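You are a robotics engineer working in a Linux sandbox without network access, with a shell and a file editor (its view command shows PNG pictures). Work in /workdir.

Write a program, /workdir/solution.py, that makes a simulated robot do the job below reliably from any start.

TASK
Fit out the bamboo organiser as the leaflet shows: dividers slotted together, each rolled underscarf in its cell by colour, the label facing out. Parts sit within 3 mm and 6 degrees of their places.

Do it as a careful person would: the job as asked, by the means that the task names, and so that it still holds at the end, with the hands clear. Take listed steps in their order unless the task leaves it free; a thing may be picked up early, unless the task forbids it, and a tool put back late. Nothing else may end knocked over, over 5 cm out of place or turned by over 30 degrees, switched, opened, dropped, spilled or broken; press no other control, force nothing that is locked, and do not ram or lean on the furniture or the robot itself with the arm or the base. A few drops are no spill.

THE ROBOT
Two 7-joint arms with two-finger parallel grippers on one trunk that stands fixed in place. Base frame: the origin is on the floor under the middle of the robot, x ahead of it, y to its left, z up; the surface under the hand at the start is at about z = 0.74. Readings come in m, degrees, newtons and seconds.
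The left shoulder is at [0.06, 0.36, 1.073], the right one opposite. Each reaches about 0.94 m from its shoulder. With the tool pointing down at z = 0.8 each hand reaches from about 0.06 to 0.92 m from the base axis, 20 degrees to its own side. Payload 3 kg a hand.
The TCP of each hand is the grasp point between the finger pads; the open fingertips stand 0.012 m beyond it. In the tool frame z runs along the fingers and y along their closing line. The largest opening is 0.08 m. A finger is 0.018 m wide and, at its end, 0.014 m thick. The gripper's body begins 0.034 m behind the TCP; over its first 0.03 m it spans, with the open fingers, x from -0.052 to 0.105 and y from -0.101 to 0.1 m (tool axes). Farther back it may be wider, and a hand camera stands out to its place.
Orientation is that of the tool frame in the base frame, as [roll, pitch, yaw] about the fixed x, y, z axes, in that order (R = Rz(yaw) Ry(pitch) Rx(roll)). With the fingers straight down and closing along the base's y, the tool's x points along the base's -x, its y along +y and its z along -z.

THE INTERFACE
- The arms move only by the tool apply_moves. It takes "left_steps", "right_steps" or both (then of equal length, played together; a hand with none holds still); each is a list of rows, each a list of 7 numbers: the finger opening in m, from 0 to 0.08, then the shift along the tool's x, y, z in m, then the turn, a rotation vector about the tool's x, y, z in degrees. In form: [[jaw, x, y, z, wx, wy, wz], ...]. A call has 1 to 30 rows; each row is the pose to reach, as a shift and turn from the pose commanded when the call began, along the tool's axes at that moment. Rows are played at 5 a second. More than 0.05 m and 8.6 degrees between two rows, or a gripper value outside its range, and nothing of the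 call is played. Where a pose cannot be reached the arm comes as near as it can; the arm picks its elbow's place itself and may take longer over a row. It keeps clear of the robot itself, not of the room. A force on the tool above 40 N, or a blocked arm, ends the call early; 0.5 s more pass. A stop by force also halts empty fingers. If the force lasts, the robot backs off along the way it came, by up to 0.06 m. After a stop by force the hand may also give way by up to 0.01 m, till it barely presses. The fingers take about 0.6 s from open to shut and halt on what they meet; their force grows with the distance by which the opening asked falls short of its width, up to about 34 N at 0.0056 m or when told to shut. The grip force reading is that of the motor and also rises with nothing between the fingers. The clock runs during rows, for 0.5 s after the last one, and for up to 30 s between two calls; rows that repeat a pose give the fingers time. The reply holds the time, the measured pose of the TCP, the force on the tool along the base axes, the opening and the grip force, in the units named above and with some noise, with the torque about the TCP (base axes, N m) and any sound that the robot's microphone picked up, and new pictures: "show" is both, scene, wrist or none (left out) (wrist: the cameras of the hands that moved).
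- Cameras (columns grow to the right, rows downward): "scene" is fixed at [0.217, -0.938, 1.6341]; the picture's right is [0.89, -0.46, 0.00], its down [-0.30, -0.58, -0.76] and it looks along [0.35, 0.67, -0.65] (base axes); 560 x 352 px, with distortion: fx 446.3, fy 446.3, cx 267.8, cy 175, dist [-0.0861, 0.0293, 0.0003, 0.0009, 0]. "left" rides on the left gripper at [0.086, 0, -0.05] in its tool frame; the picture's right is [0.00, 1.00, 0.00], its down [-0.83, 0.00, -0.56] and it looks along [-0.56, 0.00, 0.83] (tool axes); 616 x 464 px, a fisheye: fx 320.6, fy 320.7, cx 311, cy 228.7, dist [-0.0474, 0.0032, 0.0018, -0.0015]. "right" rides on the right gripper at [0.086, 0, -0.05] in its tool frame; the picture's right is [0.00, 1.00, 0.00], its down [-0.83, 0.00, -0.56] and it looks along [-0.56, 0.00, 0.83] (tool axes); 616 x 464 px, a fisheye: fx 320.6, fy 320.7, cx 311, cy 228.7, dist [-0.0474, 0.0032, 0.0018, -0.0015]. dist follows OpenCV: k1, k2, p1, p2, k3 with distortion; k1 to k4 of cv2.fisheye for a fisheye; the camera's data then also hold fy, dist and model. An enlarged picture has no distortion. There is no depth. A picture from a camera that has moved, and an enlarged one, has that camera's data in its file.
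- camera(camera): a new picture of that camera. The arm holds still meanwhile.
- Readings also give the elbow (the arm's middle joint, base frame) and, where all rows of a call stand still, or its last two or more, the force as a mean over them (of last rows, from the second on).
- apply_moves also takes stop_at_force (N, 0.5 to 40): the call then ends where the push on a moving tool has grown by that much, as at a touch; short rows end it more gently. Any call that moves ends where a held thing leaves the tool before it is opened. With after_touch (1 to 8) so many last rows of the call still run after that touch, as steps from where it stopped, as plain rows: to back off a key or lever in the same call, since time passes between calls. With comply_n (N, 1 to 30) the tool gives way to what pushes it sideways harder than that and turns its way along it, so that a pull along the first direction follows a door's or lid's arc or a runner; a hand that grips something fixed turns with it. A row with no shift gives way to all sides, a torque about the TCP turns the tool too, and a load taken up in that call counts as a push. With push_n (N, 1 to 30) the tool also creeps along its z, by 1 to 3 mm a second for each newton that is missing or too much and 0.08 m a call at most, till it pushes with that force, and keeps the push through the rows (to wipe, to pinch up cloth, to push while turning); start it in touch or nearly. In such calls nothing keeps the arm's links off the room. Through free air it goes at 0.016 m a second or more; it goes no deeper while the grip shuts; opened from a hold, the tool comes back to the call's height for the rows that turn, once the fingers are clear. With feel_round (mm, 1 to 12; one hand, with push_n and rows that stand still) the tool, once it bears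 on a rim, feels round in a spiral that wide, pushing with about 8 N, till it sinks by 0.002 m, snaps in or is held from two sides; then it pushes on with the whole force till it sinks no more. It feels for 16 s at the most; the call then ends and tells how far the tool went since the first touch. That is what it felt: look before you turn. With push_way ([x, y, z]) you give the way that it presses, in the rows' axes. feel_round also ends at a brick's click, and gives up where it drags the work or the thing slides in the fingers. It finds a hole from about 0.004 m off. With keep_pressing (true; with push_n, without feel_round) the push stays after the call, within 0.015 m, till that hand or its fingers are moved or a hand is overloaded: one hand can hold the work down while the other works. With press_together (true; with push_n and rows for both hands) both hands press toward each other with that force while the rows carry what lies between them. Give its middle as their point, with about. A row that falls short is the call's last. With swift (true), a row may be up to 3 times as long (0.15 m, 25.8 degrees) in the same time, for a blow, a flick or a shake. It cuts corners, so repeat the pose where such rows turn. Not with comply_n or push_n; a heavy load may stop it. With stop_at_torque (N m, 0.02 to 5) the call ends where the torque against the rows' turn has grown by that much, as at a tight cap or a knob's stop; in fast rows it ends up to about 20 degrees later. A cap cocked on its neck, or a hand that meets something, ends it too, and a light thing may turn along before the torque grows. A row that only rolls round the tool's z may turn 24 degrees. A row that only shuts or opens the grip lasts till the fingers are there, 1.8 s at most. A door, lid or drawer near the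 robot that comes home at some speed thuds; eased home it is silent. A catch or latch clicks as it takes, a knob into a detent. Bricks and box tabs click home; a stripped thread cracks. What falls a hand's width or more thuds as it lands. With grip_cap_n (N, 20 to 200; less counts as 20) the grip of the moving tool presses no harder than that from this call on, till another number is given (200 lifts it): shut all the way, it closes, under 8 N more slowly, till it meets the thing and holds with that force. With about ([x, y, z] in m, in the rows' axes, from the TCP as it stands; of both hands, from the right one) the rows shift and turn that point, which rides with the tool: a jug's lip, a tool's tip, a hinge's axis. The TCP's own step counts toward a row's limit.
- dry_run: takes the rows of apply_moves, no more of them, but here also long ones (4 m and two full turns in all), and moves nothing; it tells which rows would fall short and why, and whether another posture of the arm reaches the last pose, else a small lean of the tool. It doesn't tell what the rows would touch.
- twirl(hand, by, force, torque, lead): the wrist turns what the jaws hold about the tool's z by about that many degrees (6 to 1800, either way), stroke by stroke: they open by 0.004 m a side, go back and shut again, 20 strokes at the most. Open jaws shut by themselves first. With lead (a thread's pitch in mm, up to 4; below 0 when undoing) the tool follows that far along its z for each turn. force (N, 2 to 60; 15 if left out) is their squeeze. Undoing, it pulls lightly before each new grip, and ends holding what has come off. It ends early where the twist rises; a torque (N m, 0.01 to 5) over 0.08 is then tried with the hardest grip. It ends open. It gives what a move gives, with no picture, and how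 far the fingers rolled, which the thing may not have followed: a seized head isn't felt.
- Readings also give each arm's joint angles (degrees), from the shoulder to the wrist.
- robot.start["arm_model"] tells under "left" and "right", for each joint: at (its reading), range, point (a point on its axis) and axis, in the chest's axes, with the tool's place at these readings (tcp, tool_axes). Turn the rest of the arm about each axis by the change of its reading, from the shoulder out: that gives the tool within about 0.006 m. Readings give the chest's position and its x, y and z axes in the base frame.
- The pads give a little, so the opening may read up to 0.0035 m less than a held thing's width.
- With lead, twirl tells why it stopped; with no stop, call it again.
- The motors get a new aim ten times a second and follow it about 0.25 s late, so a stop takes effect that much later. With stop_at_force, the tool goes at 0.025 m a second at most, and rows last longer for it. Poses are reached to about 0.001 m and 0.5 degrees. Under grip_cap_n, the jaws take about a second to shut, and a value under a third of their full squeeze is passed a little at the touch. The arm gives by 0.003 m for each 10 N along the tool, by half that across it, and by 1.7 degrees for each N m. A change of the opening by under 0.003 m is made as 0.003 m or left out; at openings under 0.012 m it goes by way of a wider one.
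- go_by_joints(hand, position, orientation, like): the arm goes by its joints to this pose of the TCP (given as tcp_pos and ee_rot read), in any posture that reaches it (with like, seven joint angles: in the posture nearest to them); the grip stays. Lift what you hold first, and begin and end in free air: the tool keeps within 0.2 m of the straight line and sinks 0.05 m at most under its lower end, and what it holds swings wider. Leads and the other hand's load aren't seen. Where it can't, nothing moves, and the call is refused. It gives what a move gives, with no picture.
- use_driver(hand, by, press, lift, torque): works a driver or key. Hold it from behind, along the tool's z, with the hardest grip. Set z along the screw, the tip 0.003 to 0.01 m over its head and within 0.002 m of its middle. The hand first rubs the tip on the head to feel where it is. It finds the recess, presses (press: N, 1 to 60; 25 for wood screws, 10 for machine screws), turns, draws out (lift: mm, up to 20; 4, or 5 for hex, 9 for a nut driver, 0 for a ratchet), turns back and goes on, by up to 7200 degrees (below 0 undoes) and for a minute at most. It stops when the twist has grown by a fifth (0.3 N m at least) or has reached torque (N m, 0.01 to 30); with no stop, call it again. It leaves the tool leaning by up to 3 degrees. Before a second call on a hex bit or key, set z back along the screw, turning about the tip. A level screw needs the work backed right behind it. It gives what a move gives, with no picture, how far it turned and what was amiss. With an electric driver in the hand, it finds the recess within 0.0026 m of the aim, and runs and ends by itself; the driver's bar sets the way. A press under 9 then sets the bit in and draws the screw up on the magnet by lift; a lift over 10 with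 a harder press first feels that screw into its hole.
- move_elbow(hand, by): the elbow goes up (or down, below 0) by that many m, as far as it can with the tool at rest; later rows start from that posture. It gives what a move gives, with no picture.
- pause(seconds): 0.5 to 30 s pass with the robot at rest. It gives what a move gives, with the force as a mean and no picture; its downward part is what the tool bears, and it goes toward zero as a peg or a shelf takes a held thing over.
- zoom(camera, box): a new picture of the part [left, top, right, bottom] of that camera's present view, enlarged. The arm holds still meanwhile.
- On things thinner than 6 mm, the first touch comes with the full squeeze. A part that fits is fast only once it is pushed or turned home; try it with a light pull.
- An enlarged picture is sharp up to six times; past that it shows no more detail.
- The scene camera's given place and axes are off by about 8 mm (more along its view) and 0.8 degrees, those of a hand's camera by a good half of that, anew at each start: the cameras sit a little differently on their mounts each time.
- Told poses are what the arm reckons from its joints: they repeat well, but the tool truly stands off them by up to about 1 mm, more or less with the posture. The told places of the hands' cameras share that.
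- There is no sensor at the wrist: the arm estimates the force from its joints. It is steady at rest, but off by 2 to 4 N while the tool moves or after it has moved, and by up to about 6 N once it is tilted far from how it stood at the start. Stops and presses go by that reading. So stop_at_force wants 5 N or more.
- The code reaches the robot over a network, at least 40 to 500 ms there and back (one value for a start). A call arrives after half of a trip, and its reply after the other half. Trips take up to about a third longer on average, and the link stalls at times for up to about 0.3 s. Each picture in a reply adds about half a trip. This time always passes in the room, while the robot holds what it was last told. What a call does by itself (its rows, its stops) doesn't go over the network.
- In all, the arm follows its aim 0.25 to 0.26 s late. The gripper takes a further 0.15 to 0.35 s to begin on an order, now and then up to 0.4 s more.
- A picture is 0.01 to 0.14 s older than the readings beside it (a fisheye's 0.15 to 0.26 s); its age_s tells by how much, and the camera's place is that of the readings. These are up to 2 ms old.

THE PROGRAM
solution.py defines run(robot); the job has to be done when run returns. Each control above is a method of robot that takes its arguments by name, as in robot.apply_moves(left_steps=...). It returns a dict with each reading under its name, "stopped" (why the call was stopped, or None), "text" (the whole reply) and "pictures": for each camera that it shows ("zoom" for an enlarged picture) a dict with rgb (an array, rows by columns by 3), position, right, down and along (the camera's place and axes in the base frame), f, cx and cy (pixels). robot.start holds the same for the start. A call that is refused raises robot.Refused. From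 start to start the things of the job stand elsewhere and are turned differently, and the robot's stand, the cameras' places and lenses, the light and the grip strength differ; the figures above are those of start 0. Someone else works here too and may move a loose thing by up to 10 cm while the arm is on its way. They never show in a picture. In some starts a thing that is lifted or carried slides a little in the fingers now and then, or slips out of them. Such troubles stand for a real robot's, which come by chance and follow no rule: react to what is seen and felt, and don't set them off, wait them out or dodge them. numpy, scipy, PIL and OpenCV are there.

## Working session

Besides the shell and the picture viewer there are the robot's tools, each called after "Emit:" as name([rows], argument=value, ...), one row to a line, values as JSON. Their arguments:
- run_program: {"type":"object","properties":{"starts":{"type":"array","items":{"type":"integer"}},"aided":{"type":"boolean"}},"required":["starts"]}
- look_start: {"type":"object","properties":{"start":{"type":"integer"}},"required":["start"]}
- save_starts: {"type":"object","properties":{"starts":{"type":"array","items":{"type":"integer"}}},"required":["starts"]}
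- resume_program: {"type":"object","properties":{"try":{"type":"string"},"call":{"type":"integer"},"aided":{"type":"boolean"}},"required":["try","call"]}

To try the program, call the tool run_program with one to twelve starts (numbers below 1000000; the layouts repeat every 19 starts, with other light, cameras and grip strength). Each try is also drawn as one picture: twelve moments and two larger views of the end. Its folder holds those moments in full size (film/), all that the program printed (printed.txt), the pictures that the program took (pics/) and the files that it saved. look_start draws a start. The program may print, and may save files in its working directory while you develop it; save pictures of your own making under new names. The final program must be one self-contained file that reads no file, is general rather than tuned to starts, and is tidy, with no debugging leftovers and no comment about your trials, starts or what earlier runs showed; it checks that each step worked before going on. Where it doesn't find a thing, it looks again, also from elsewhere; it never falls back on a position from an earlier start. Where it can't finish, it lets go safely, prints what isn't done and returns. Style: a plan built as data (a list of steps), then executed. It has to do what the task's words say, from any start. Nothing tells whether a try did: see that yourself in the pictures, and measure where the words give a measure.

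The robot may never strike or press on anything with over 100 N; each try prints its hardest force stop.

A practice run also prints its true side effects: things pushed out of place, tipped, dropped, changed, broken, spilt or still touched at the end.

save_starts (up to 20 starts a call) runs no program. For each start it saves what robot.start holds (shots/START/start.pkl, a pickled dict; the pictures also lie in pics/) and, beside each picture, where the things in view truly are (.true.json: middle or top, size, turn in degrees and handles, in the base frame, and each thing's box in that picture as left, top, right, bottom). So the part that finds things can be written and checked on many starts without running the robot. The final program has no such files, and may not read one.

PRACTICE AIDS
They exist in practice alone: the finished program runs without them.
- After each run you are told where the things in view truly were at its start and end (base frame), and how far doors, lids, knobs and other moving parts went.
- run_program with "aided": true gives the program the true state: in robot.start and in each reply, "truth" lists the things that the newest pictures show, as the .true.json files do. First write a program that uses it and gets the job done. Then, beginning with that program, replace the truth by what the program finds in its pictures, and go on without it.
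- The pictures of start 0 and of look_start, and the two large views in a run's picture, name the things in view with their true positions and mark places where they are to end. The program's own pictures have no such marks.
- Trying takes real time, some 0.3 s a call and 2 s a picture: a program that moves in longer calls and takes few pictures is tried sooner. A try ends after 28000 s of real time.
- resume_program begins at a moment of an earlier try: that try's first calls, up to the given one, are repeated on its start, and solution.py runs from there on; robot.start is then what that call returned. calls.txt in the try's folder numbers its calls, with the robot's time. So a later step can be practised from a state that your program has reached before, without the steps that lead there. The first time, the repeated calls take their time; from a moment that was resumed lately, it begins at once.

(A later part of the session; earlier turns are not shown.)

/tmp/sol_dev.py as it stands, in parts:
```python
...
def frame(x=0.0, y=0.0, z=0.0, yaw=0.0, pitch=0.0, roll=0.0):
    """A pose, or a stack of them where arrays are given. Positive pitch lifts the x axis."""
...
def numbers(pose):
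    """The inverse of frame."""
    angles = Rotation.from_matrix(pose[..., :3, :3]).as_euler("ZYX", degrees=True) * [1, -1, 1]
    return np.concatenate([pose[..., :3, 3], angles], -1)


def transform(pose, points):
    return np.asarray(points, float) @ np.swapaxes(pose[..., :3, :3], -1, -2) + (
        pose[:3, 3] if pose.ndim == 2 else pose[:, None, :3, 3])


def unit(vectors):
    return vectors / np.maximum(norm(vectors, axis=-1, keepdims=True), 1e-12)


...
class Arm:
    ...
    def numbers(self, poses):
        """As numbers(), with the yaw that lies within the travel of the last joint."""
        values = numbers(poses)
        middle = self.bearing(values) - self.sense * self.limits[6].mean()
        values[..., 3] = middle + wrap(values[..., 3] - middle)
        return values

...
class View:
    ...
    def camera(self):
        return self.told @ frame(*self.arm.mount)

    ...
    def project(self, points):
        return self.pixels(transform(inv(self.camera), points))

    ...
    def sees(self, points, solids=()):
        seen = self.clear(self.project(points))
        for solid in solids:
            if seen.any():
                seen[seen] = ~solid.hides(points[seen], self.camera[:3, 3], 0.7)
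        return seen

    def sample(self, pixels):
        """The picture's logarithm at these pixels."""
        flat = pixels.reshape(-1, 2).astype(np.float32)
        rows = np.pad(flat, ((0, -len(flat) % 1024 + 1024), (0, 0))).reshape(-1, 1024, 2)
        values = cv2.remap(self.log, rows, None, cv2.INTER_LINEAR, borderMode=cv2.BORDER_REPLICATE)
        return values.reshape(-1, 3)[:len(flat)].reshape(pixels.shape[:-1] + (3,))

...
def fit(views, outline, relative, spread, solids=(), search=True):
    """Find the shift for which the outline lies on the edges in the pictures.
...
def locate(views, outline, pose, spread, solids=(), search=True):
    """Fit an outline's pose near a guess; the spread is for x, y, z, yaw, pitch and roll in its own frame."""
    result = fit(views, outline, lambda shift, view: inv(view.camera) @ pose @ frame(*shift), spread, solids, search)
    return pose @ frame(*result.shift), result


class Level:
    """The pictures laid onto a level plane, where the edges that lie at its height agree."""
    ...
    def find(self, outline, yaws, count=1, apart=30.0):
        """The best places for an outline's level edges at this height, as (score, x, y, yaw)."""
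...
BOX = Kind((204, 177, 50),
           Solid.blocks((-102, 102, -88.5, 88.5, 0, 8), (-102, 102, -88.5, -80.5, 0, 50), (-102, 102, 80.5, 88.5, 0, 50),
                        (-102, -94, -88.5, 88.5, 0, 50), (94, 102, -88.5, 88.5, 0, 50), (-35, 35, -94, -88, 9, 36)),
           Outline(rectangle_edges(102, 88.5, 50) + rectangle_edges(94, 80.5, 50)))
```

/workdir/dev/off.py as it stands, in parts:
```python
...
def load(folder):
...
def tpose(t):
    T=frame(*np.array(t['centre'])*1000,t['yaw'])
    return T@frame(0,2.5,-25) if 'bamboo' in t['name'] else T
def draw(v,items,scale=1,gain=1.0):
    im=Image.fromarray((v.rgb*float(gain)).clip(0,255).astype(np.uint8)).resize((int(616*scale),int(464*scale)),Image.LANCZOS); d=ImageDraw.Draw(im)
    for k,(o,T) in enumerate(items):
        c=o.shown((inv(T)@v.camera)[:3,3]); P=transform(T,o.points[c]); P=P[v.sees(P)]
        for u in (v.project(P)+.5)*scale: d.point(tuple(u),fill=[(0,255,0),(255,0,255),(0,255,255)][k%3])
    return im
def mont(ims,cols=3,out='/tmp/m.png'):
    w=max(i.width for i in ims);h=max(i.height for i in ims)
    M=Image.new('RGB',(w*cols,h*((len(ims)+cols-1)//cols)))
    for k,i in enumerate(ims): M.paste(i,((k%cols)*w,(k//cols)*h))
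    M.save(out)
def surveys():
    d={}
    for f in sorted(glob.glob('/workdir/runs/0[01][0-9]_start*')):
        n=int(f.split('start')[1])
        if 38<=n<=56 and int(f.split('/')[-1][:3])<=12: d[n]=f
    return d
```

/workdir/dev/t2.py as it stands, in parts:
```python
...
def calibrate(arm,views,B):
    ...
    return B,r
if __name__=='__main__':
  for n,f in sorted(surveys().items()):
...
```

```bash
cd /workdir/dev && cat > t3.py <<'E'
from t2 import *
out={}
for n,f in sorted(surveys().items()):
    link,A,V,truth=load(f)
    tb=tpose([t for t in truth if 'bamboo' in t['name']][0])
    c=Level(V['left'][:3],790,(380,920,-180,400)).find(BOX.outline,np.arange(0,180,2.0),2)
    _,x,y,yaw=c[0]; B=frame(x,y,740,yaw); o={}
    for s in A:
        B,r=calibrate(A[s],V[s],B)
        if abs(numbers(inv(tb)@B)[3])>90: B=B@frame(yaw=180)
        o[s]=(A[s].mount,B)
        res=np.array([numbers(inv(B)@T)[:3] for T,r in [locate([u],BOX.outline,B,(2,2,2,1,0,0),search=False) for u in V[s]] if r.count>200])
        print(n,s[0],'%.2f %.2f'%(c[0][0],c[1][0]),A[s].mount.round(1),numbers(inv(tb)@B)[:4].round(1),round(r.support,2),np.sqrt((res**2).mean(0)).round(1),end=' | ')
    print(); out[n]=o
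pickle.dump(out,open('cal.pkl','wb'))
E
python3 t3.py
cat >> off.py <<'E'
def calibrated(only=None):
    cal=pickle.load(open('/workdir/dev/cal.pkl','rb'))
    for n,f in sorted(surveys().items()):
        if only and n not in only: continue
        link,A,V,truth=load(f)
        for s in A: A[s].mount=cal[n][s][0]
        yield n,A,V,truth,cal[n]['left'][1]
E
cat > t4.py <<'E'
from off import *
ims=[]
for n,A,V,truth,B in calibrated([38,45,47,54]):
    a=Level(V['left'][:3],740,(250,1150,-100,750)); b=Level(V['right'][:5],740,(250,1150,-700,150))
    for l in (a,b):
        ims.append(Image.fromarray((np.exp(l.colour)*l.seen[...,None]*1.2).clip(0,255).astype(np.uint8)[::-1,::-1]).resize((370,392)))
mont(ims,4)
E
python3 t4.py
```

```text
38 l 0.46 0.17 [-1.7  3.  -5.1 -0.1  0.1 -0.3] [ 1.3  1.4 -0.  -0. ] 0.95 [0.3 0.3 0.6] | 38 r 0.46 0.17 [ 0.7 -8.6 -3.2 -0.3 -0.1 -0.2] [ 0.6  0.7 -0.7 -0.1] 0.88 [0.1 0.6 0.3] | 
39 l 0.58 0.21 [ 0.9 -6.3 -4.5 -0.1 -0.  -0.4] [-1.2  0.2 -0.1 -0.3] 0.97 [0.1 0.3 0.3] | 39 r 0.58 0.21 [ 0.4  5.9 -0.3 -0.1 -0.5 -0.4] [-0.3  0.5 -0.2 -0.3] 0.96 [0.1 0.3 0.1] | 
40 l 0.42 0.17 [-2.3  0.9 -9.1  0.1 -0.5 -0.4] [ 0.1  0.4 -0.7 -0.4] 0.96 [0.1 0.2 0.1] | 40 r 0.42 0.17 [ 1.6  0.7 -2.   0.1  0.2 -0.3] [ 0.3  0.  -0.3 -0.4] 0.94 [0.2 0.4 0.3] | 
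41 l 0.56 0.21 [ 6.   3.5  7.1 -0.3  0.2 -0.1] [-0.2 -0.1 -0.1 -0.1] 0.97 [0.2 0.2 0.3] | 41 r 0.56 0.21 [-0.4 -0.4  2.4 -0.1  0.3  0.1] [-0.3  0.8  0.7 -0.1] 0.95 [0.1 0.3 0.4] | 
42 l 0.44 0.18 [ 3.2 -1.7 -3.6 -0.1  0.2 -0.6] [ 0.1  0.2 -1.   0.1] 0.97 [0.3 0.1 0.2] | 42 r 0.44 0.18 [ -2.8  -3.2 -11.9  -0.2   0.4  -0.3] [ 1.2 -0.1  0.4 -0. ] 0.92 [0.2 0.2 0.2] | 
43 l 0.41 0.20 [ 1.1  2.1 -8.5 -0.  -0.2 -0.1] [-0.6 -0.5 -0.5 -0.4] 0.94 [0.2 0.1 0.2] | 43 r 0.41 0.20 [-0.5  3.4 11.  -0.4 -0.1 -0.2] [-0.4  0.2 -0.  -0.4] 0.9 [0.9 0.5 0.4] | 
44 l 0.56 0.21 [-3.9 -2.2  0.6  0.1 -0.  -0.1] [-0.2  0.1 -0.5  0.5] 0.93 [0.1 0.2 0.4] | 44 r 0.56 0.21 [-0.6  0.7 -2.6  0.2  0.1 -0.3] [-1.2 -0.2  0.1  0.4] 0.92 [0.1 0.5 0.4] | 
45 l 0.59 0.20 [-1.8  0.8  0.8 -0.1  0.2  0.2] [-0.   0.1 -1.  -0.5] 0.98 [0.1 0.1 0.2] | 45 r 0.59 0.20 [ 3.3  0.8 -0.1 -0.   0.1  0.1] [ 0.2  0.  -0.5 -0.5] 0.93 [0.5 0.3 0.4] | 
46 l 0.49 0.18 [-3.2  4.   8.2 -0.2 -0.2 -0. ] [ 0.6  0.  -0.   0.3] 0.95 [0.2 0.2 0.3] | 46 r 0.49 0.18 [ 2.9 -2.6  3.6  0.1  0.5 -0.3] [ 0.5 -0.2 -0.6  0.2] 0.94 [0.3 0.2 0.3] | 
47 l 0.51 0.19 [-1.7  4.1 -3.9  0.3  0.2 -0. ] [-0.1  0.2 -0.5 -0.3] 0.95 [0.2 0.1 0.2] | 47 r 0.51 0.19 [ 2.5 -5.5  9.5  0.6 -0.3 -0.3] [  0.    1.3 -16.3  -0.4] 0.71 [0.3 0.4 0.4] | 
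48 l 0.53 0.20 [0.4 4.9 6.  0.2 0.2 0.1] [ 0.3 -0.2 -0.6 -0.5] 0.93 [0.4 0.2 0.5] | 48 r 0.53 0.20 [ 0.1 -0.4  2.8  0.3  0.1 -0.2] [ 0.1 -0.1  0.8 -0.4] 0.9 [0.3 0.5 0.3] | 
49 l 0.59 0.18 [ 0.5  0.4  0.8  0.  -0.   0.6] [-0.3  0.7 -1.1 -0. ] 0.92 [0.4 0.1 0.4] | 49 r 0.59 0.18 [ 0.8  0.7  3.2 -0.1 -0.3  0.2] [ 0.4  0.8 -1.  -0.1] 0.97 [0.2 0.3 0.3] | 
50 l 0.55 0.21 [ 1.4 -2.7 -5.4 -0.4 -0.2  0.5] [-0.2 -0.  -0.3 -0.2] 0.97 [0.1 0.1 0.3] | 50 r 0.55 0.21 [ 0.4  5.6 -3.4  0.2  0.  -0. ] [ 0.4 -0.1  0.3 -0.2] 0.95 [0.2 0.4 0.3] | 
51 l 0.46 0.18 [ 5.8  3.4 11.3 -0.   0.3  0. ] [ 0.3  0.5  0.4 -0.2] 0.95 [0.1 0.1 0.2] | 51 r 0.46 0.18 [ 1.8  3.  -5.4  0.   0.1 -0.1] [ 0.5  0.3 -0.6 -0.2] 0.93 [0.2 0.3 0.5] | 
54 l 0.49 0.19 [-2.9  3.7  8.7  0.1 -0.   0.3] [-1.1 -0.8 -2.   0. ] 0.92 [0.3 0.1 0.2] | 54 r 0.49 0.19 [-4.4  2.1 -2.1 -0.1  0.1 -0.4] [-0.6 -0.5 -0.7  0. ] 0.9 [0.5 0.2 0.4] | 
56 l 0.49 0.22 [ 1.7  3.3 -4.5  0.1  0.1 -0.2] [-0.4 -0.6  0.2  0.3] 0.92 [0.1 0.2 0.3] | 56 r 0.49 0.22 [ 1.8  0.2  3.2 -0.1 -0.2 -0.4] [-0.5 -0.6  0.4  0.3] 0.95 [0.4 0.4 0.4] | 
```

View /tmp/m.png

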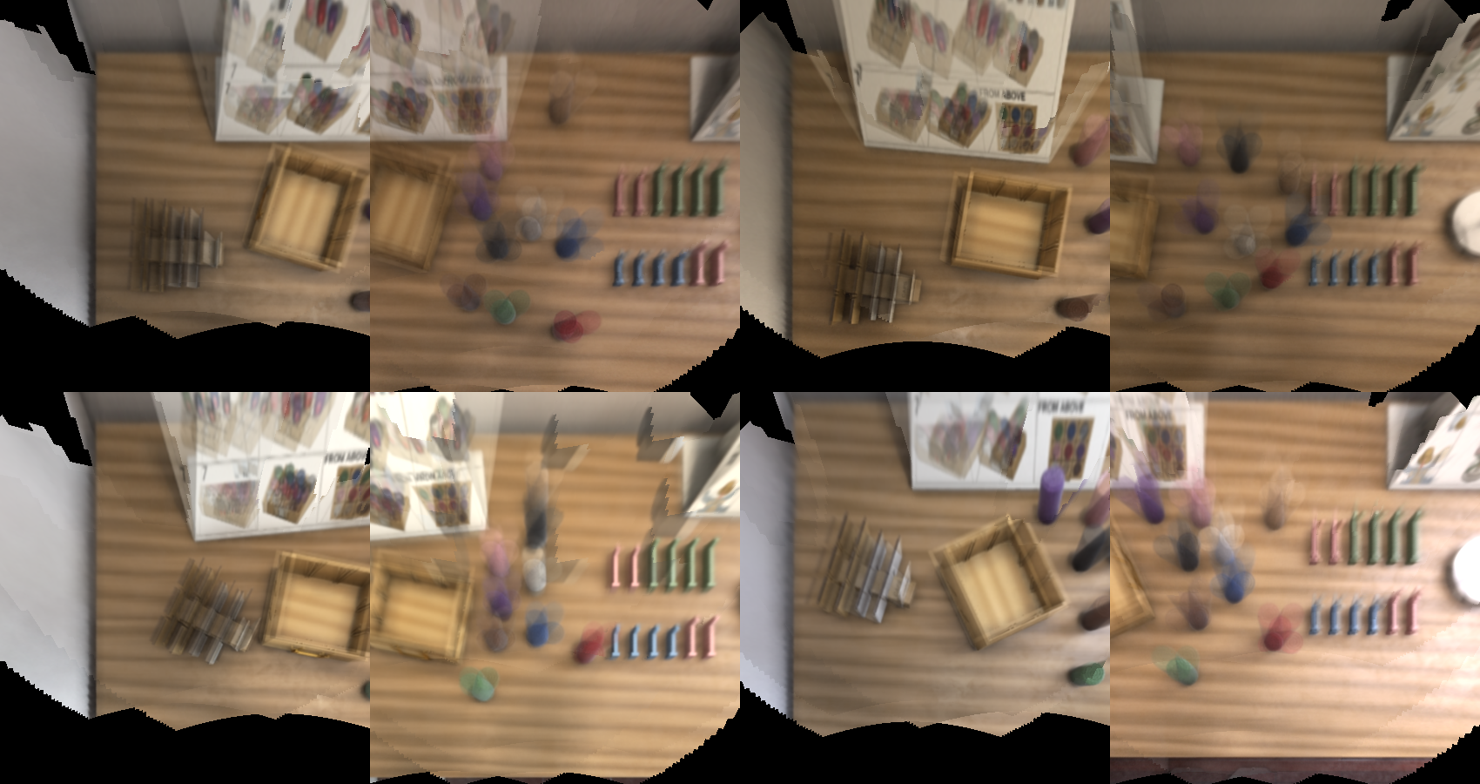

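```bash
cd /workdir/dev && cat > t5.py <<'E'
from off import *
for n,A,V,truth,B in calibrated([47,43]):
    R=A['right']; R.mount=np.zeros(6); ims=[]
    for u in V['right']:
        T,r=locate([u],BOX.outline,B,(10,10,10,1.5,0,0))
        print(n,(u.told[:3,:3].T@(B[:3,3]-T[:3,3])),r.shift[3].round(1),round(r.support,2),r.count,r.error[:3]); ims.append(draw(u,[(BOX.outline,T)],0.55))
    if n==47: mont(ims,4)
E
python3 t5.py
```

```text
43 [ 1.59  2.19 12.46] -0.3 0.88 290 [0.24 1.23 1.03]
43 [-3.36  0.98  6.96] -0.5 0.95 196 [1.08 4.01 2.38]
43 [ 0.6  -0.51 11.21] -0.7 0.93 229 [0.35 1.34 1.23]
43 [-1.11  3.27 11.01] -0.4 0.88 364 [0.14 0.19 0.3 ]
43 [0.99 3.21 9.62] -0.3 0.83 280 [0.8  0.63 0.79]
43 [-1.57  3.69 11.81] -0.4 0.99 293 [0.2  0.08 0.16]
43 [-1.21  3.45 10.73] -0.3 0.95 330 [0.11 0.12 0.16]
43 [ 0.03  3.79 11.32] -0.3 0.99 313 [0.1  0.08 0.14]
47 [ 2.38  7.48 -7.95] 0.2 0.83 364 [0.81 0.47 0.8 ]
47 [10.08  7.83  5.71] 0.4 0.77 272 [1.22 0.75 1.11]
47 [ 3.66  6.75 -7.81] 0.2 0.87 218 [0.99 0.4  1.33]
47 [ 4.93  4.08 -4.05] 0.3 0.82 342 [0.18 0.16 0.38]
47 [ 3.18  5.07 -6.64] 0.6 0.69 364 [0.33 0.62 0.67]
47 [ 4.44  3.26 -4.69] 0.5 0.82 342 [0.17 0.13 0.21]
47 [ 4.35  3.28 -5.11] 0.1 0.64 343 [0.15 0.15 0.25]
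47 [ 4.77  2.39 -4.48] 0.3 0.9 330 [0.14 0.1  0.19]
```

View /tmp/m.png

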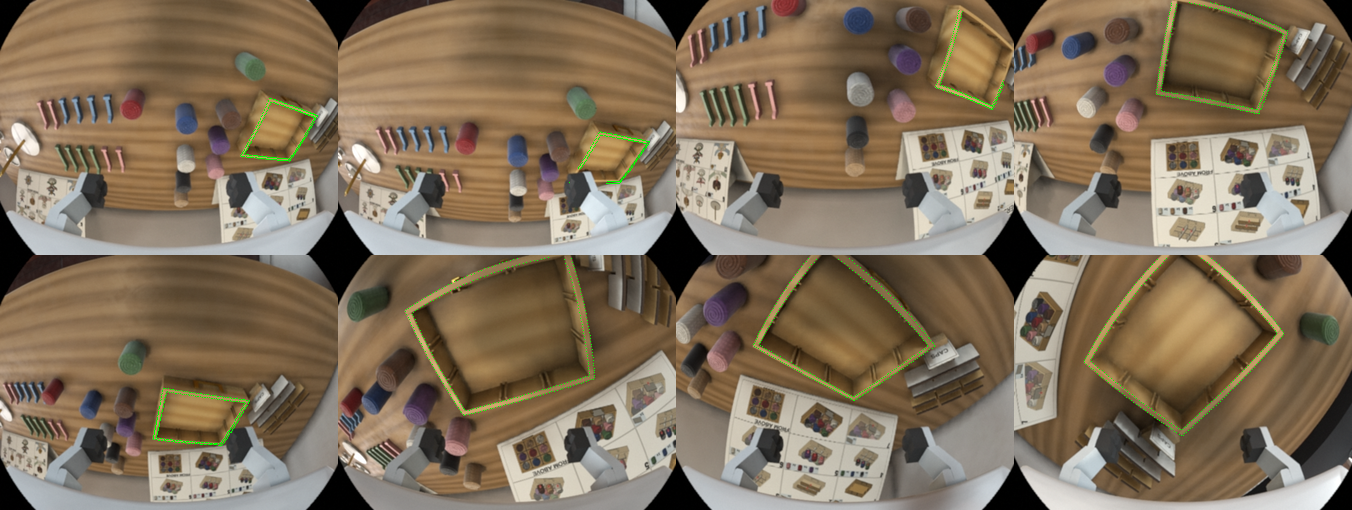

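```bash
cd /workdir/dev && python3 - <<'E'
s=open('t2.py').read()
a=s.index("def calibrate"); b=s.index("if __name__")
s=s[:a]+'''def calibrate(arm,views,B,trust=(20,20,3)):
    rows=[np.diag(1/np.r_[trust,8,8,8])]; sides=[np.zeros(6)]
    for u in views:
        T,r=locate([u],BOX.outline,B,(10,10,10,1.5,0,0))
        if r.support>0.6:
            w=1/(0.5+norm(r.error[:3]))**2
            rows.append(w*np.c_[np.eye(3),-u.told[:3,:3]]); sides.append(w*(T-B)[:3,3])
    sol=np.linalg.lstsq(np.vstack(rows),np.concatenate(sides),rcond=None)[0]
    B=frame(*sol[:3])@B; arm.mount=np.r_[sol[3:],0,0,0]
    for sp,se in (((2,2,2,.5,.5,.5,1.5,1.5,1,1),True),((8,8,8,1,1,1,5,5,2,1),False),((8,8,8,1,1,1,5,5,2,1),False)):
        m0=arm.mount.copy()
        r=fit(views,BOX.outline,lambda s,u:inv(u.told@frame(*(m0+s[:6])))@B@frame(*s[6:]),sp,search=se)
        arm.mount=m0+r.shift[:6]; B=B@frame(*r.shift[6:])
    return B,r
'''+s[b:]
open('t2.py','w').write(s)
s=open('t3.py').read().replace("calibrate(A[s],V[s],B)","calibrate(A[s],V[s],B,(20,20,3) if s=='left' else (1,1,1))")
s=s.replace("print(n,s[0],'%.2f %.2f'%(c[0][0],c[1][0]),A[s].mount.round(1),numbers(inv(tb)@B)[:4].round(1),round(r.support,2),np.sqrt((res**2).mean(0)).round(1),end=' | ')","print(n,s[0],numbers(inv(tb)@B)[:4].round(1),round(r.support,2),end=' | ')")
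open('t3.py','w').write(s)
E
python3 t3.py | cut -c1-90 | paste - - 
cat > t6.py <<'E'
from off import *
ims=[]
def rect(v,T,w,h,s):
    g=np.stack(np.meshgrid(np.arange(-w/2,w/2,1/s),[0],np.arange(h/2,-h/2,-1/s)),-1)[0].transpose(1,0,2)
    return Image.fromarray((np.exp(v.sample(v.project(transform(T,g))))-8).clip(0,255).astype(np.uint8))
for n,A,V,truth,B in calibrated([41,43,45,46,47,48,49,51,54,56]):
    for side in (0,180):
        T=B@frame(yaw=side)@frame(0,-93.8,28)
        u=max(V['left'],key=lambda u:unit(transform(inv(T),u.camera[:3,3]))[1]*-1/norm(transform(inv(T),u.camera[:3,3]))*u.sees(T[None,:3,3])[0])
        ims.append(rect(u,T,110,70,2.5))
    lab=tpose([t for t in truth if 'label' in t['name']][0])
    ims.append(rect(V['left'][7],lab,110,70,2.5))
mont(ims,6)
E
python3 t6.py
```

```text
38 l [ 1.3  1.4 -0.  -0. ] 0.95 | 38 r [ 0.6  0.7 -0.7 -0.1] 0.88 | 	39 l [-1.2  0.2 -0.1 -0.3] 0.97 | 39 r [-0.3  0.5 -0.2 -0.3] 0.96 | 
40 l [ 0.1  0.4 -0.7 -0.4] 0.96 | 40 r [ 0.3  0.  -0.3 -0.4] 0.94 | 	41 l [-0.2 -0.1 -0.1 -0.1] 0.97 | 41 r [-0.3  0.8  0.7 -0.1] 0.95 | 
42 l [ 0.1  0.2 -1.   0.1] 0.97 | 42 r [ 1.2 -0.1  0.3 -0. ] 0.92 | 	43 l [-0.6 -0.5 -0.5 -0.4] 0.94 | 43 r [-0.4  0.2 -0.  -0.4] 0.9 | 
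44 l [-0.2  0.1 -0.5  0.5] 0.93 | 44 r [-1.2 -0.2  0.1  0.4] 0.92 | 	45 l [-0.   0.1 -1.  -0.5] 0.98 | 45 r [ 0.2  0.  -0.4 -0.5] 0.93 | 
46 l [ 0.6  0.  -0.   0.3] 0.95 | 46 r [ 0.5 -0.2 -0.6  0.2] 0.94 | 	47 l [-0.1  0.2 -0.5 -0.3] 0.95 | 47 r [-0.5  0.  -0.3 -0.5] 0.84 | 
48 l [ 0.3 -0.2 -0.6 -0.5] 0.93 | 48 r [ 0.1 -0.1  0.8 -0.4] 0.9 | 	49 l [-0.3  0.7 -1.1 -0. ] 0.92 | 49 r [ 0.4  0.8 -1.  -0.1] 0.97 | 
50 l [-0.2 -0.  -0.3 -0.2] 0.97 | 50 r [ 0.4 -0.1  0.3 -0.2] 0.95 | 	51 l [ 0.3  0.5  0.4 -0.2] 0.95 | 51 r [ 0.5  0.3 -0.6 -0.2] 0.93 | 
54 l [-1.1 -0.8 -2.   0. ] 0.92 | 54 r [-0.6 -0.5 -0.7  0. ] 0.9 | 	56 l [-0.4 -0.6  0.2  0.3] 0.92 | 56 r [-0.5 -0.6  0.4  0.3] 0.95 | 
```

View /tmp/m.png

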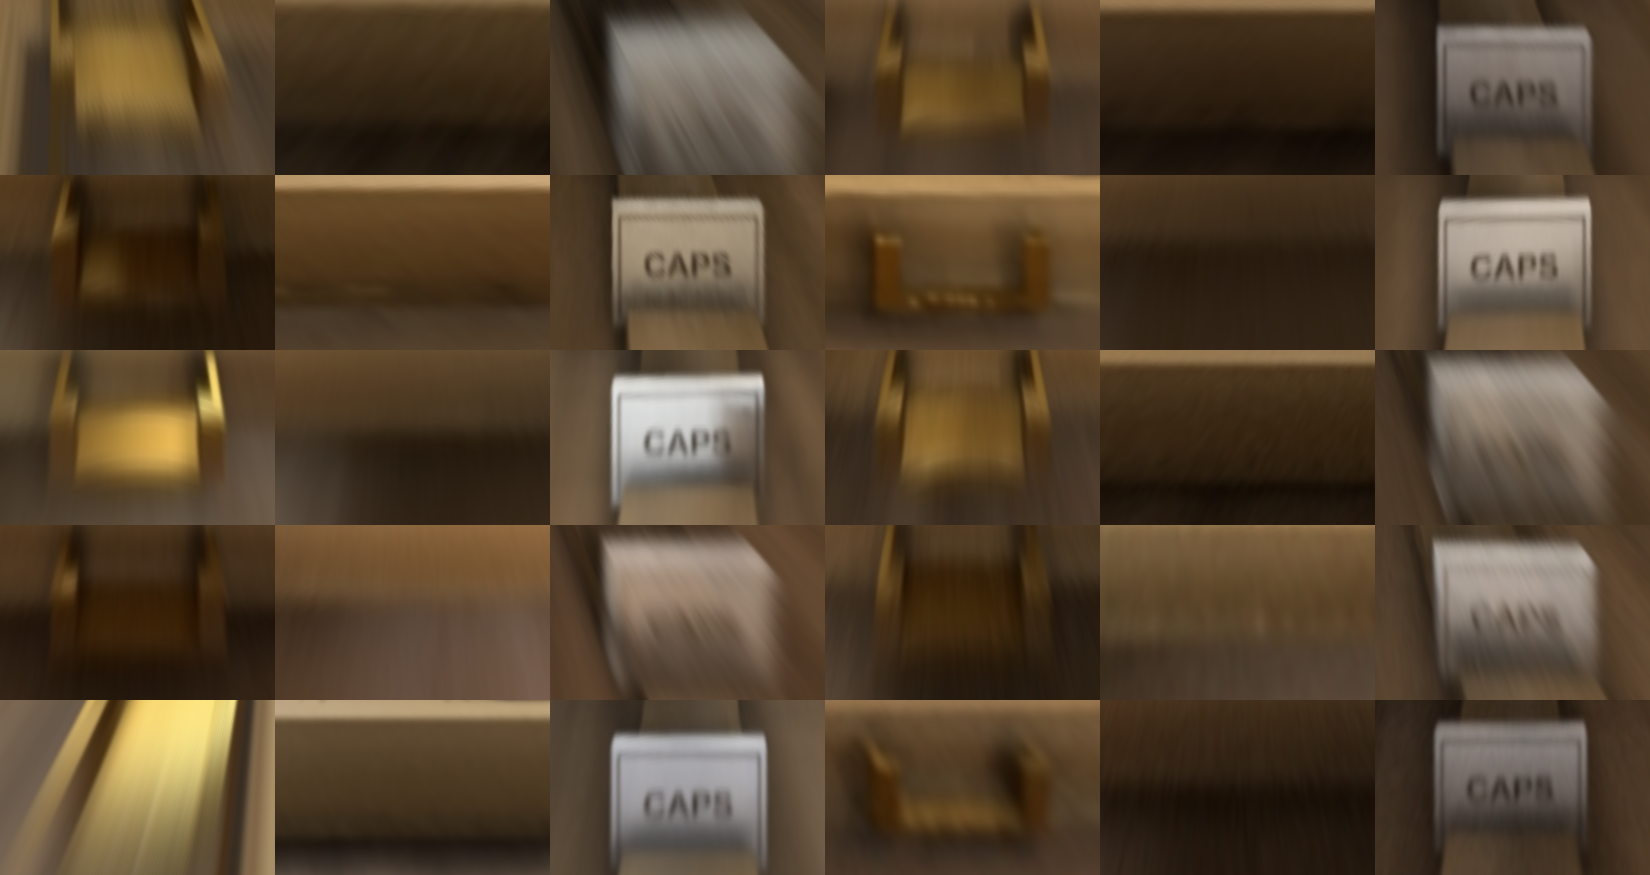

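```bash
cd /workdir && ls . src dev runs && cat src/a_head.py src/b_geom.py src/c_arm.py
```

```text
.:
dev
pics
runs
shots
solution.py
src
start0
t_sum.py

dev:
ana1.py
ana2.py
base.py
cal.pkl
collect.py
exp1.py
exp2.py
exp3.py
exp4.py
exp5.py
exp6.py
exp7.py
g1.py
g2.py
g3.py
kin.py
lay.py
mont.py
off.py
showlog.py
t1.py
t2.py
t3.py
t4.py
t5.py
t6.py
vis0.py
x_cam.npy
x_tcp.npy

runs:
002_start0
003_start0
004_start0
005_start0
006_start1
006_start11
006_start3
006_start9
007_start20
007_start22
007_start25
007_start28
007_start30
007_start31
007_start32
007_start33
007_start34
007_start37
008_start0
009_start38
009_start42
010_start38
010_start39
010_start40
011_start41
011_start43
011_start44
011_start45
011_start46
011_start47
011_start48
011_start49
011_start50
011_start51
011_start54
011_start56

src:
a_head.py
b_geom.py
c_arm.py
d_vis.py
e_things.py
"""Fit out the bamboo organiser: four dividers, nine rolled underscarves and the label.

Lengths are in mm and angles in degrees. Poses are 4x4 matrices in the base frame. A hand's
frame lies at its TCP with x away from its camera, y along the closing line and z to the wrist.
"""
from dataclasses import dataclass, field
from itertools import product

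import cv2
import numpy as np
from numpy.linalg import inv, norm
from scipy.fft import fft2, ifft2
from scipy.ndimage import gaussian_filter1d, maximum_filter
from scipy.optimize import linear_sum_assignment
from scipy.spatial.transform import Rotation


class Setback(Exception):
    """A step did not work out; the text says what was seen or felt."""


# ---------------------------------------------------------------- geometry

UP = np.array([0.0, 0.0, 1.0])


def frame(x=0.0, y=0.0, z=0.0, yaw=0.0, pitch=0.0, roll=0.0):
    """A pose, or a stack of them where arrays are given. Positive pitch lifts the x axis."""
    x, y, z, yaw, pitch, roll = np.broadcast_arrays(x, y, z, yaw, pitch, roll)
    angles = np.stack([yaw, -pitch, roll], -1).reshape(-1, 3)
    pose = np.tile(np.eye(4), x.shape + (1, 1))
    pose[..., :3, :3] = Rotation.from_euler("ZYX", angles, degrees=True).as_matrix().reshape(x.shape + (3, 3))
    pose[..., :3, 3] = np.stack([x, y, z], -1)
    return pose


def frames(*choices):
    """The stack of poses for all combinations of the choices for x, y, z, yaw, pitch and roll."""
    return frame(*np.array(list(product(*map(np.atleast_1d, choices))), float).T)


def numbers(pose):
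    """The inverse of frame."""
    angles = Rotation.from_matrix(pose[..., :3, :3]).as_euler("ZYX", degrees=True) * [1, -1, 1]
    return np.concatenate([pose[..., :3, 3], angles], -1)


def transform(pose, points):
    return np.asarray(points, float) @ np.swapaxes(pose[..., :3, :3], -1, -2) + (
        pose[:3, 3] if pose.ndim == 2 else pose[:, None, :3, 3])


def unit(vectors):
    return vectors / np.maximum(norm(vectors, axis=-1, keepdims=True), 1e-12)


def wrap(angle, period=360.0):
    return (angle + period / 2) % period - period / 2


def angle_between(a, b):
    return np.degrees(np.arccos(np.clip((unit(a) * unit(b)).sum(-1), -1, 1)))


def face_normals(directions):
    i, j = np.triu_indices(directions.shape[-2], 1)
    return unit(np.cross(directions[..., i, :], directions[..., j, :]) + [0, 0, 1e-9])


@dataclass
class Solid:
    """Convex pieces, each spanned from its centre by half-lengths along shared directions."""
    centres: np.ndarray
    halves: np.ndarray
    directions: np.ndarray = field(default_factory=lambda: np.eye(3))

    @staticmethod
    def blocks(*spans):
        spans = np.array(spans, float).reshape(-1, 3, 2)
        return Solid(spans.mean(2), np.ptp(spans, axis=2) / 2)

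    @staticmethod
    def cylinder(radius, height):
        turn = np.radians(np.arange(0, 180, 30))
        directions = np.vstack([np.c_[np.cos(turn), np.sin(turn), np.zeros(6)], [0, 0, 1]])
        return Solid(np.zeros((1, 3)), np.array([[radius * np.tan(np.pi / 12)] * 6 + [height / 2]]), directions)

    def at(self, pose):
        return Solid(transform(pose, self.centres), self.halves, self.directions @ pose[:3, :3].T)

    def gaps(self, poses, others, enough=40.0):
        """For this solid carried to each pose, its least gap to the others (by separating axes)."""
        result = np.full(len(poses), enough)
        centres = transform(poses, self.centres)
        directions = self.directions @ np.swapaxes(poses[:, :3, :3], 1, 2)
        radii = norm(self.halves, axis=1) * (1 if len(self.directions) == 3 else 1.6)
        for other in others:
            spread = other.halves @ abs(other.directions)
            outside = np.maximum(abs(centres[:, :, None] - other.centres) - spread, 0)
            near = (norm(outside, axis=-1) - radii[:, None]).min((1, 2)) < result
            if not near.any():
                continue
            theirs = np.broadcast_to(other.directions, (near.sum(),) + other.directions.shape)
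            axes = np.swapaxes(face_normals(np.concatenate([directions[near], theirs], 1)), 1, 2)
            apart = abs((centres[near] @ axes)[:, :, None] - (other.centres @ axes)[:, None])
            apart -= (self.halves @ abs(directions[near] @ axes))[:, :, None]
            apart -= (other.halves @ abs(theirs @ axes))[:, None]
            result[near] = np.minimum(result[near], apart.max(-1).min((1, 2)))
        return result

    def hides(self, points, eye, grown=0.0):
        """Which of the points this solid hides from the eye."""
        axes = face_normals(self.directions).T
        half = self.halves @ abs(self.directions @ axes) + grown
        start = (points[:, None] - self.centres) @ axes
        way = ((eye - points) @ axes)[:, None] + 1e-9
        ends = (-half - start) / way, (half - start) / way
        return (np.minimum(*ends).max(-1).clip(0) < np.maximum(*ends).min(-1).clip(None, 1)).any(1)


# ---------------------------------------------------------------- the arms

TOOL_TO_HAND = np.diag([-1.0, 1.0, -1.0])
CAMERA_IN_HAND = np.array([-86.0, 0.0, 50.0])
FINGERTIP = 12.0


def hand_solid(jaw, with_camera=True):
    fingers = [(-wide, wide, side * jaw / 2, side * (jaw / 2 + thick), low, high) for side in (-1, 1)
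               for wide, thick, low, high in ((9, 14, -12, 6), (10, 20, 6, 15), (11, 27, 15, 34))]
    rest = [(25, 52, -20, 20, 36, 75), (-105, -25, -18, 18, 36, 92), (-85, 85, -85, 85, 110, 300)]
    return Solid.blocks(*fingers, (-27, 27, -102, 102, 34, 110), *(rest if with_camera else []))


class Link:
    """The robot's controls, keeping the newest readings."""

    def __init__(self, robot):
        self.robot, self.readings = robot, robot.start

    def call(self, control, **arguments):
        try:
            reply = getattr(self.robot, control)(**arguments)
        except self.robot.Refused as refusal:
            raise Setback(f"{control} was refused: {refusal}") from refusal
        if "left_tcp_pos" in reply:
            self.readings = reply
        return reply


class Arm:
    def __init__(self, link, side):
        self.link, self.side = link, side
        self.jaw = 80.0
        self.held = None
        self.mount = np.zeros(6)
        self.elbow_limit = 390.0
        start = link.robot.start
        model, axes = start["arm_model"][side], np.array(start["chest axes"])
        chest = np.array(start["chest position"])
        self.joints_then, self.limits = np.array(model["at"]), np.array(model["range"])
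        self.pivots = (np.array(model["point"]) @ axes + chest) * 1000
        self.axes = unit(np.array(model["axis"]) @ axes)
        self.tcp_then = (np.array(model["tcp"]) @ axes + chest) * 1000
        self.hand_then = (np.array(model["tool_axes"]) @ axes).T @ TOOL_TO_HAND
        self.sense = np.sign(self.axes[0, 2])
        self.rest = frame(380, self.pivots[0, 1] * 0.93, 1050)

    def reading(self, name):
        return np.array(self.link.readings[f"{self.side}_{name}"])

    @property
    def pose(self):
        pose = frame(*self.reading("tcp_pos") * 1000)
        pose[:3, :3] = Rotation.from_euler("xyz", self.reading("ee_rot"), degrees=True).as_matrix() @ TOOL_TO_HAND
        return pose

    @property
    def width(self):
        return float(self.reading("width")) * 1000

    def bearing(self, points):
        return np.degrees(np.arctan2(points[..., 1] - self.pivots[0, 1], points[..., 0] - self.pivots[0, 0]))

    def numbers(self, poses):
        """As numbers(), with the yaw that lies within the travel of the last joint."""
        values = numbers(poses)
        middle = self.bearing(values) - self.sense * self.limits[6].mean()
        values[..., 3] = middle + wrap(values[..., 3] - middle)
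        return values

    def forward(self, joints):
        turn, shift = np.tile(np.eye(3), (len(joints), 1, 1)), np.zeros((len(joints), 3))
        pivots, axes = [], []
        for pivot, axis, angle in zip(self.pivots, self.axes, np.radians(joints - self.joints_then).T):
            pivots.append(turn @ pivot + shift)
            axes.append(turn @ axis)
            turn = turn @ Rotation.from_rotvec(angle[:, None] * axis).as_matrix()
            shift = pivots[-1] - turn @ pivot
        return turn @ self.tcp_then + shift, turn @ self.hand_then, np.stack(pivots, 1), np.stack(axes, 1)

    def solve(self, poses, joints, free, rounds):
        """Joints for the poses by least motion of the free ones, and the room that they have left."""
        joints = joints.copy()
        for _ in range(rounds):
            tcp, hand, pivots, axes = self.forward(joints)
            twist = Rotation.from_matrix(poses[:, :3, :3] @ np.swapaxes(hand, 1, 2)).as_rotvec()
            error = np.c_[poses[:, :3, 3] - tcp, 300 * twist]
            slopes = np.concatenate([np.cross(axes, tcp[:, None] - pivots), 300 * axes], 2)[:, free]
            step = (slopes @ np.linalg.solve(np.swapaxes(slopes, 1, 2) @ slopes + 30 * np.eye(6), error[..., None]))[..., 0]
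            joints[:, free] += np.degrees(step / np.maximum(1, abs(step).max(1, keepdims=True) / 0.35))
        room = np.minimum(joints - self.limits[:, 0], self.limits[:, 1] - joints)
        room[:, 3] = np.minimum(room[:, 3] + 5, joints[:, 3] - 30)
        fine = (norm(error, axis=1) < 3) & (pivots[:, 3, 1] < self.elbow_limit)
        return joints, np.where(fine, room.min(1), -1.0)

    def posture(self, poses):
        """The joints that reach each pose with the elbow up, and their room in degrees."""
        values = self.numbers(poses)
        joints = np.tile([0.0, 25, 0, 115, 0, 40, 0], (len(poses), 1))
        joints[:, 0] = self.sense * self.bearing(values)
        joints[:, 6] = joints[:, 0] - self.sense * values[:, 3]
        return self.solve(poses, joints, [0, 1, 3, 4, 5, 6], 14)

    def rows_in_hand(self, path):
        """How many poses of the path the arm follows before its drifting elbow has to be set up again."""
        joints = self.reading("joint angles")[None]
        for count, pose in enumerate(path):
            joints, room = self.solve(pose[None], joints, list(range(7)), 4)
            if room[0] < 3 or abs(joints[0, 2]) > 35:
                return count
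        return len(path)

    def set_elbow_up(self):
        self.link.call("go_by_joints", hand=self.side, position=self.reading("tcp_pos").tolist(),
                       orientation=self.reading("ee_rot").tolist(), like=self.posture(self.pose[None])[0][0].tolist())

    def path(self, stops, stride, turn):
        """Poses from the present one through the stops, at most a stride and a turn apart."""
        values = self.numbers(np.array([self.pose, *stops]))
        legs = []
        for a, b in zip(values, values[1:]):
            count = max(norm((b - a)[:3]) / stride, abs(b - a)[3:].sum() / turn, 1)
            legs.append(np.linspace(a, b, int(np.ceil(count)) + 1)[1:])
        return frame(*np.vstack(legs).T)

    def play(self, path, guard=None):
        """One call of rows. True if the guard force ended it."""
        steps = inv(self.pose) @ path
        turns = Rotation.from_matrix(steps[:, :3, :3]).as_rotvec(degrees=True) @ TOOL_TO_HAND
        rows = np.c_[np.full(len(path), self.jaw / 1000), steps[:, :3, 3] @ TOOL_TO_HAND / 1000, turns]
        stopped = self.link.call("apply_moves", **{f"{self.side}_steps": rows.tolist()},
                                 **({"stop_at_force": guard} if guard else {}))["stopped"]
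        if self.held and self.width < self.held.kind.thickness / 2:
            lost, self.held = self.held, None
            lost.known = False
            raise Setback(f"the {lost.name} is no longer between the fingers")
        if stopped and not (guard and "force" in stopped):
            raise Setback(stopped)
        if not stopped and norm(self.pose[:3, 3] - path[-1, :3, 3]) > 8:
            raise Setback(f"the {self.side} hand fell short of its aim")
        return bool(stopped)

    def move(self, *stops, stride=20.0, turn=5.0, guard=None):
        """Go straight through the stops. True if the guard force ended the move."""
        path = self.path(stops, stride, turn)
        return any(self.play(path[first:first + 30], guard) for first in range(0, len(path), 30))

    def sweep(self, *stops):
        """A long move through free air, which keeps the elbow from swinging out."""
        path = self.path(stops, *((25.0, 6.0) if self.held else (42.0, 7.8)))
        while len(path):
            count = self.rows_in_hand(path[:30])
            if count < len(path[:30]) and abs(self.reading("joint angles")[2]) > 6:
                self.set_elbow_up()
                count = self.rows_in_hand(path[:30])
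            if not count:
                raise Setback(f"the {self.side} arm has no room to go on")
            self.play(path[:count])
            path = path[count:]

    def stay(self, jaw=None, **options):
        self.jaw = self.jaw if jaw is None else jaw
        return self.link.call("apply_moves", **{f"{self.side}_steps": [[self.jaw / 1000, 0, 0, 0, 0, 0, 0]]}, **options)

    def look(self):
        return View(self.stay(show="wrist")["pictures"][self.side], self)
```

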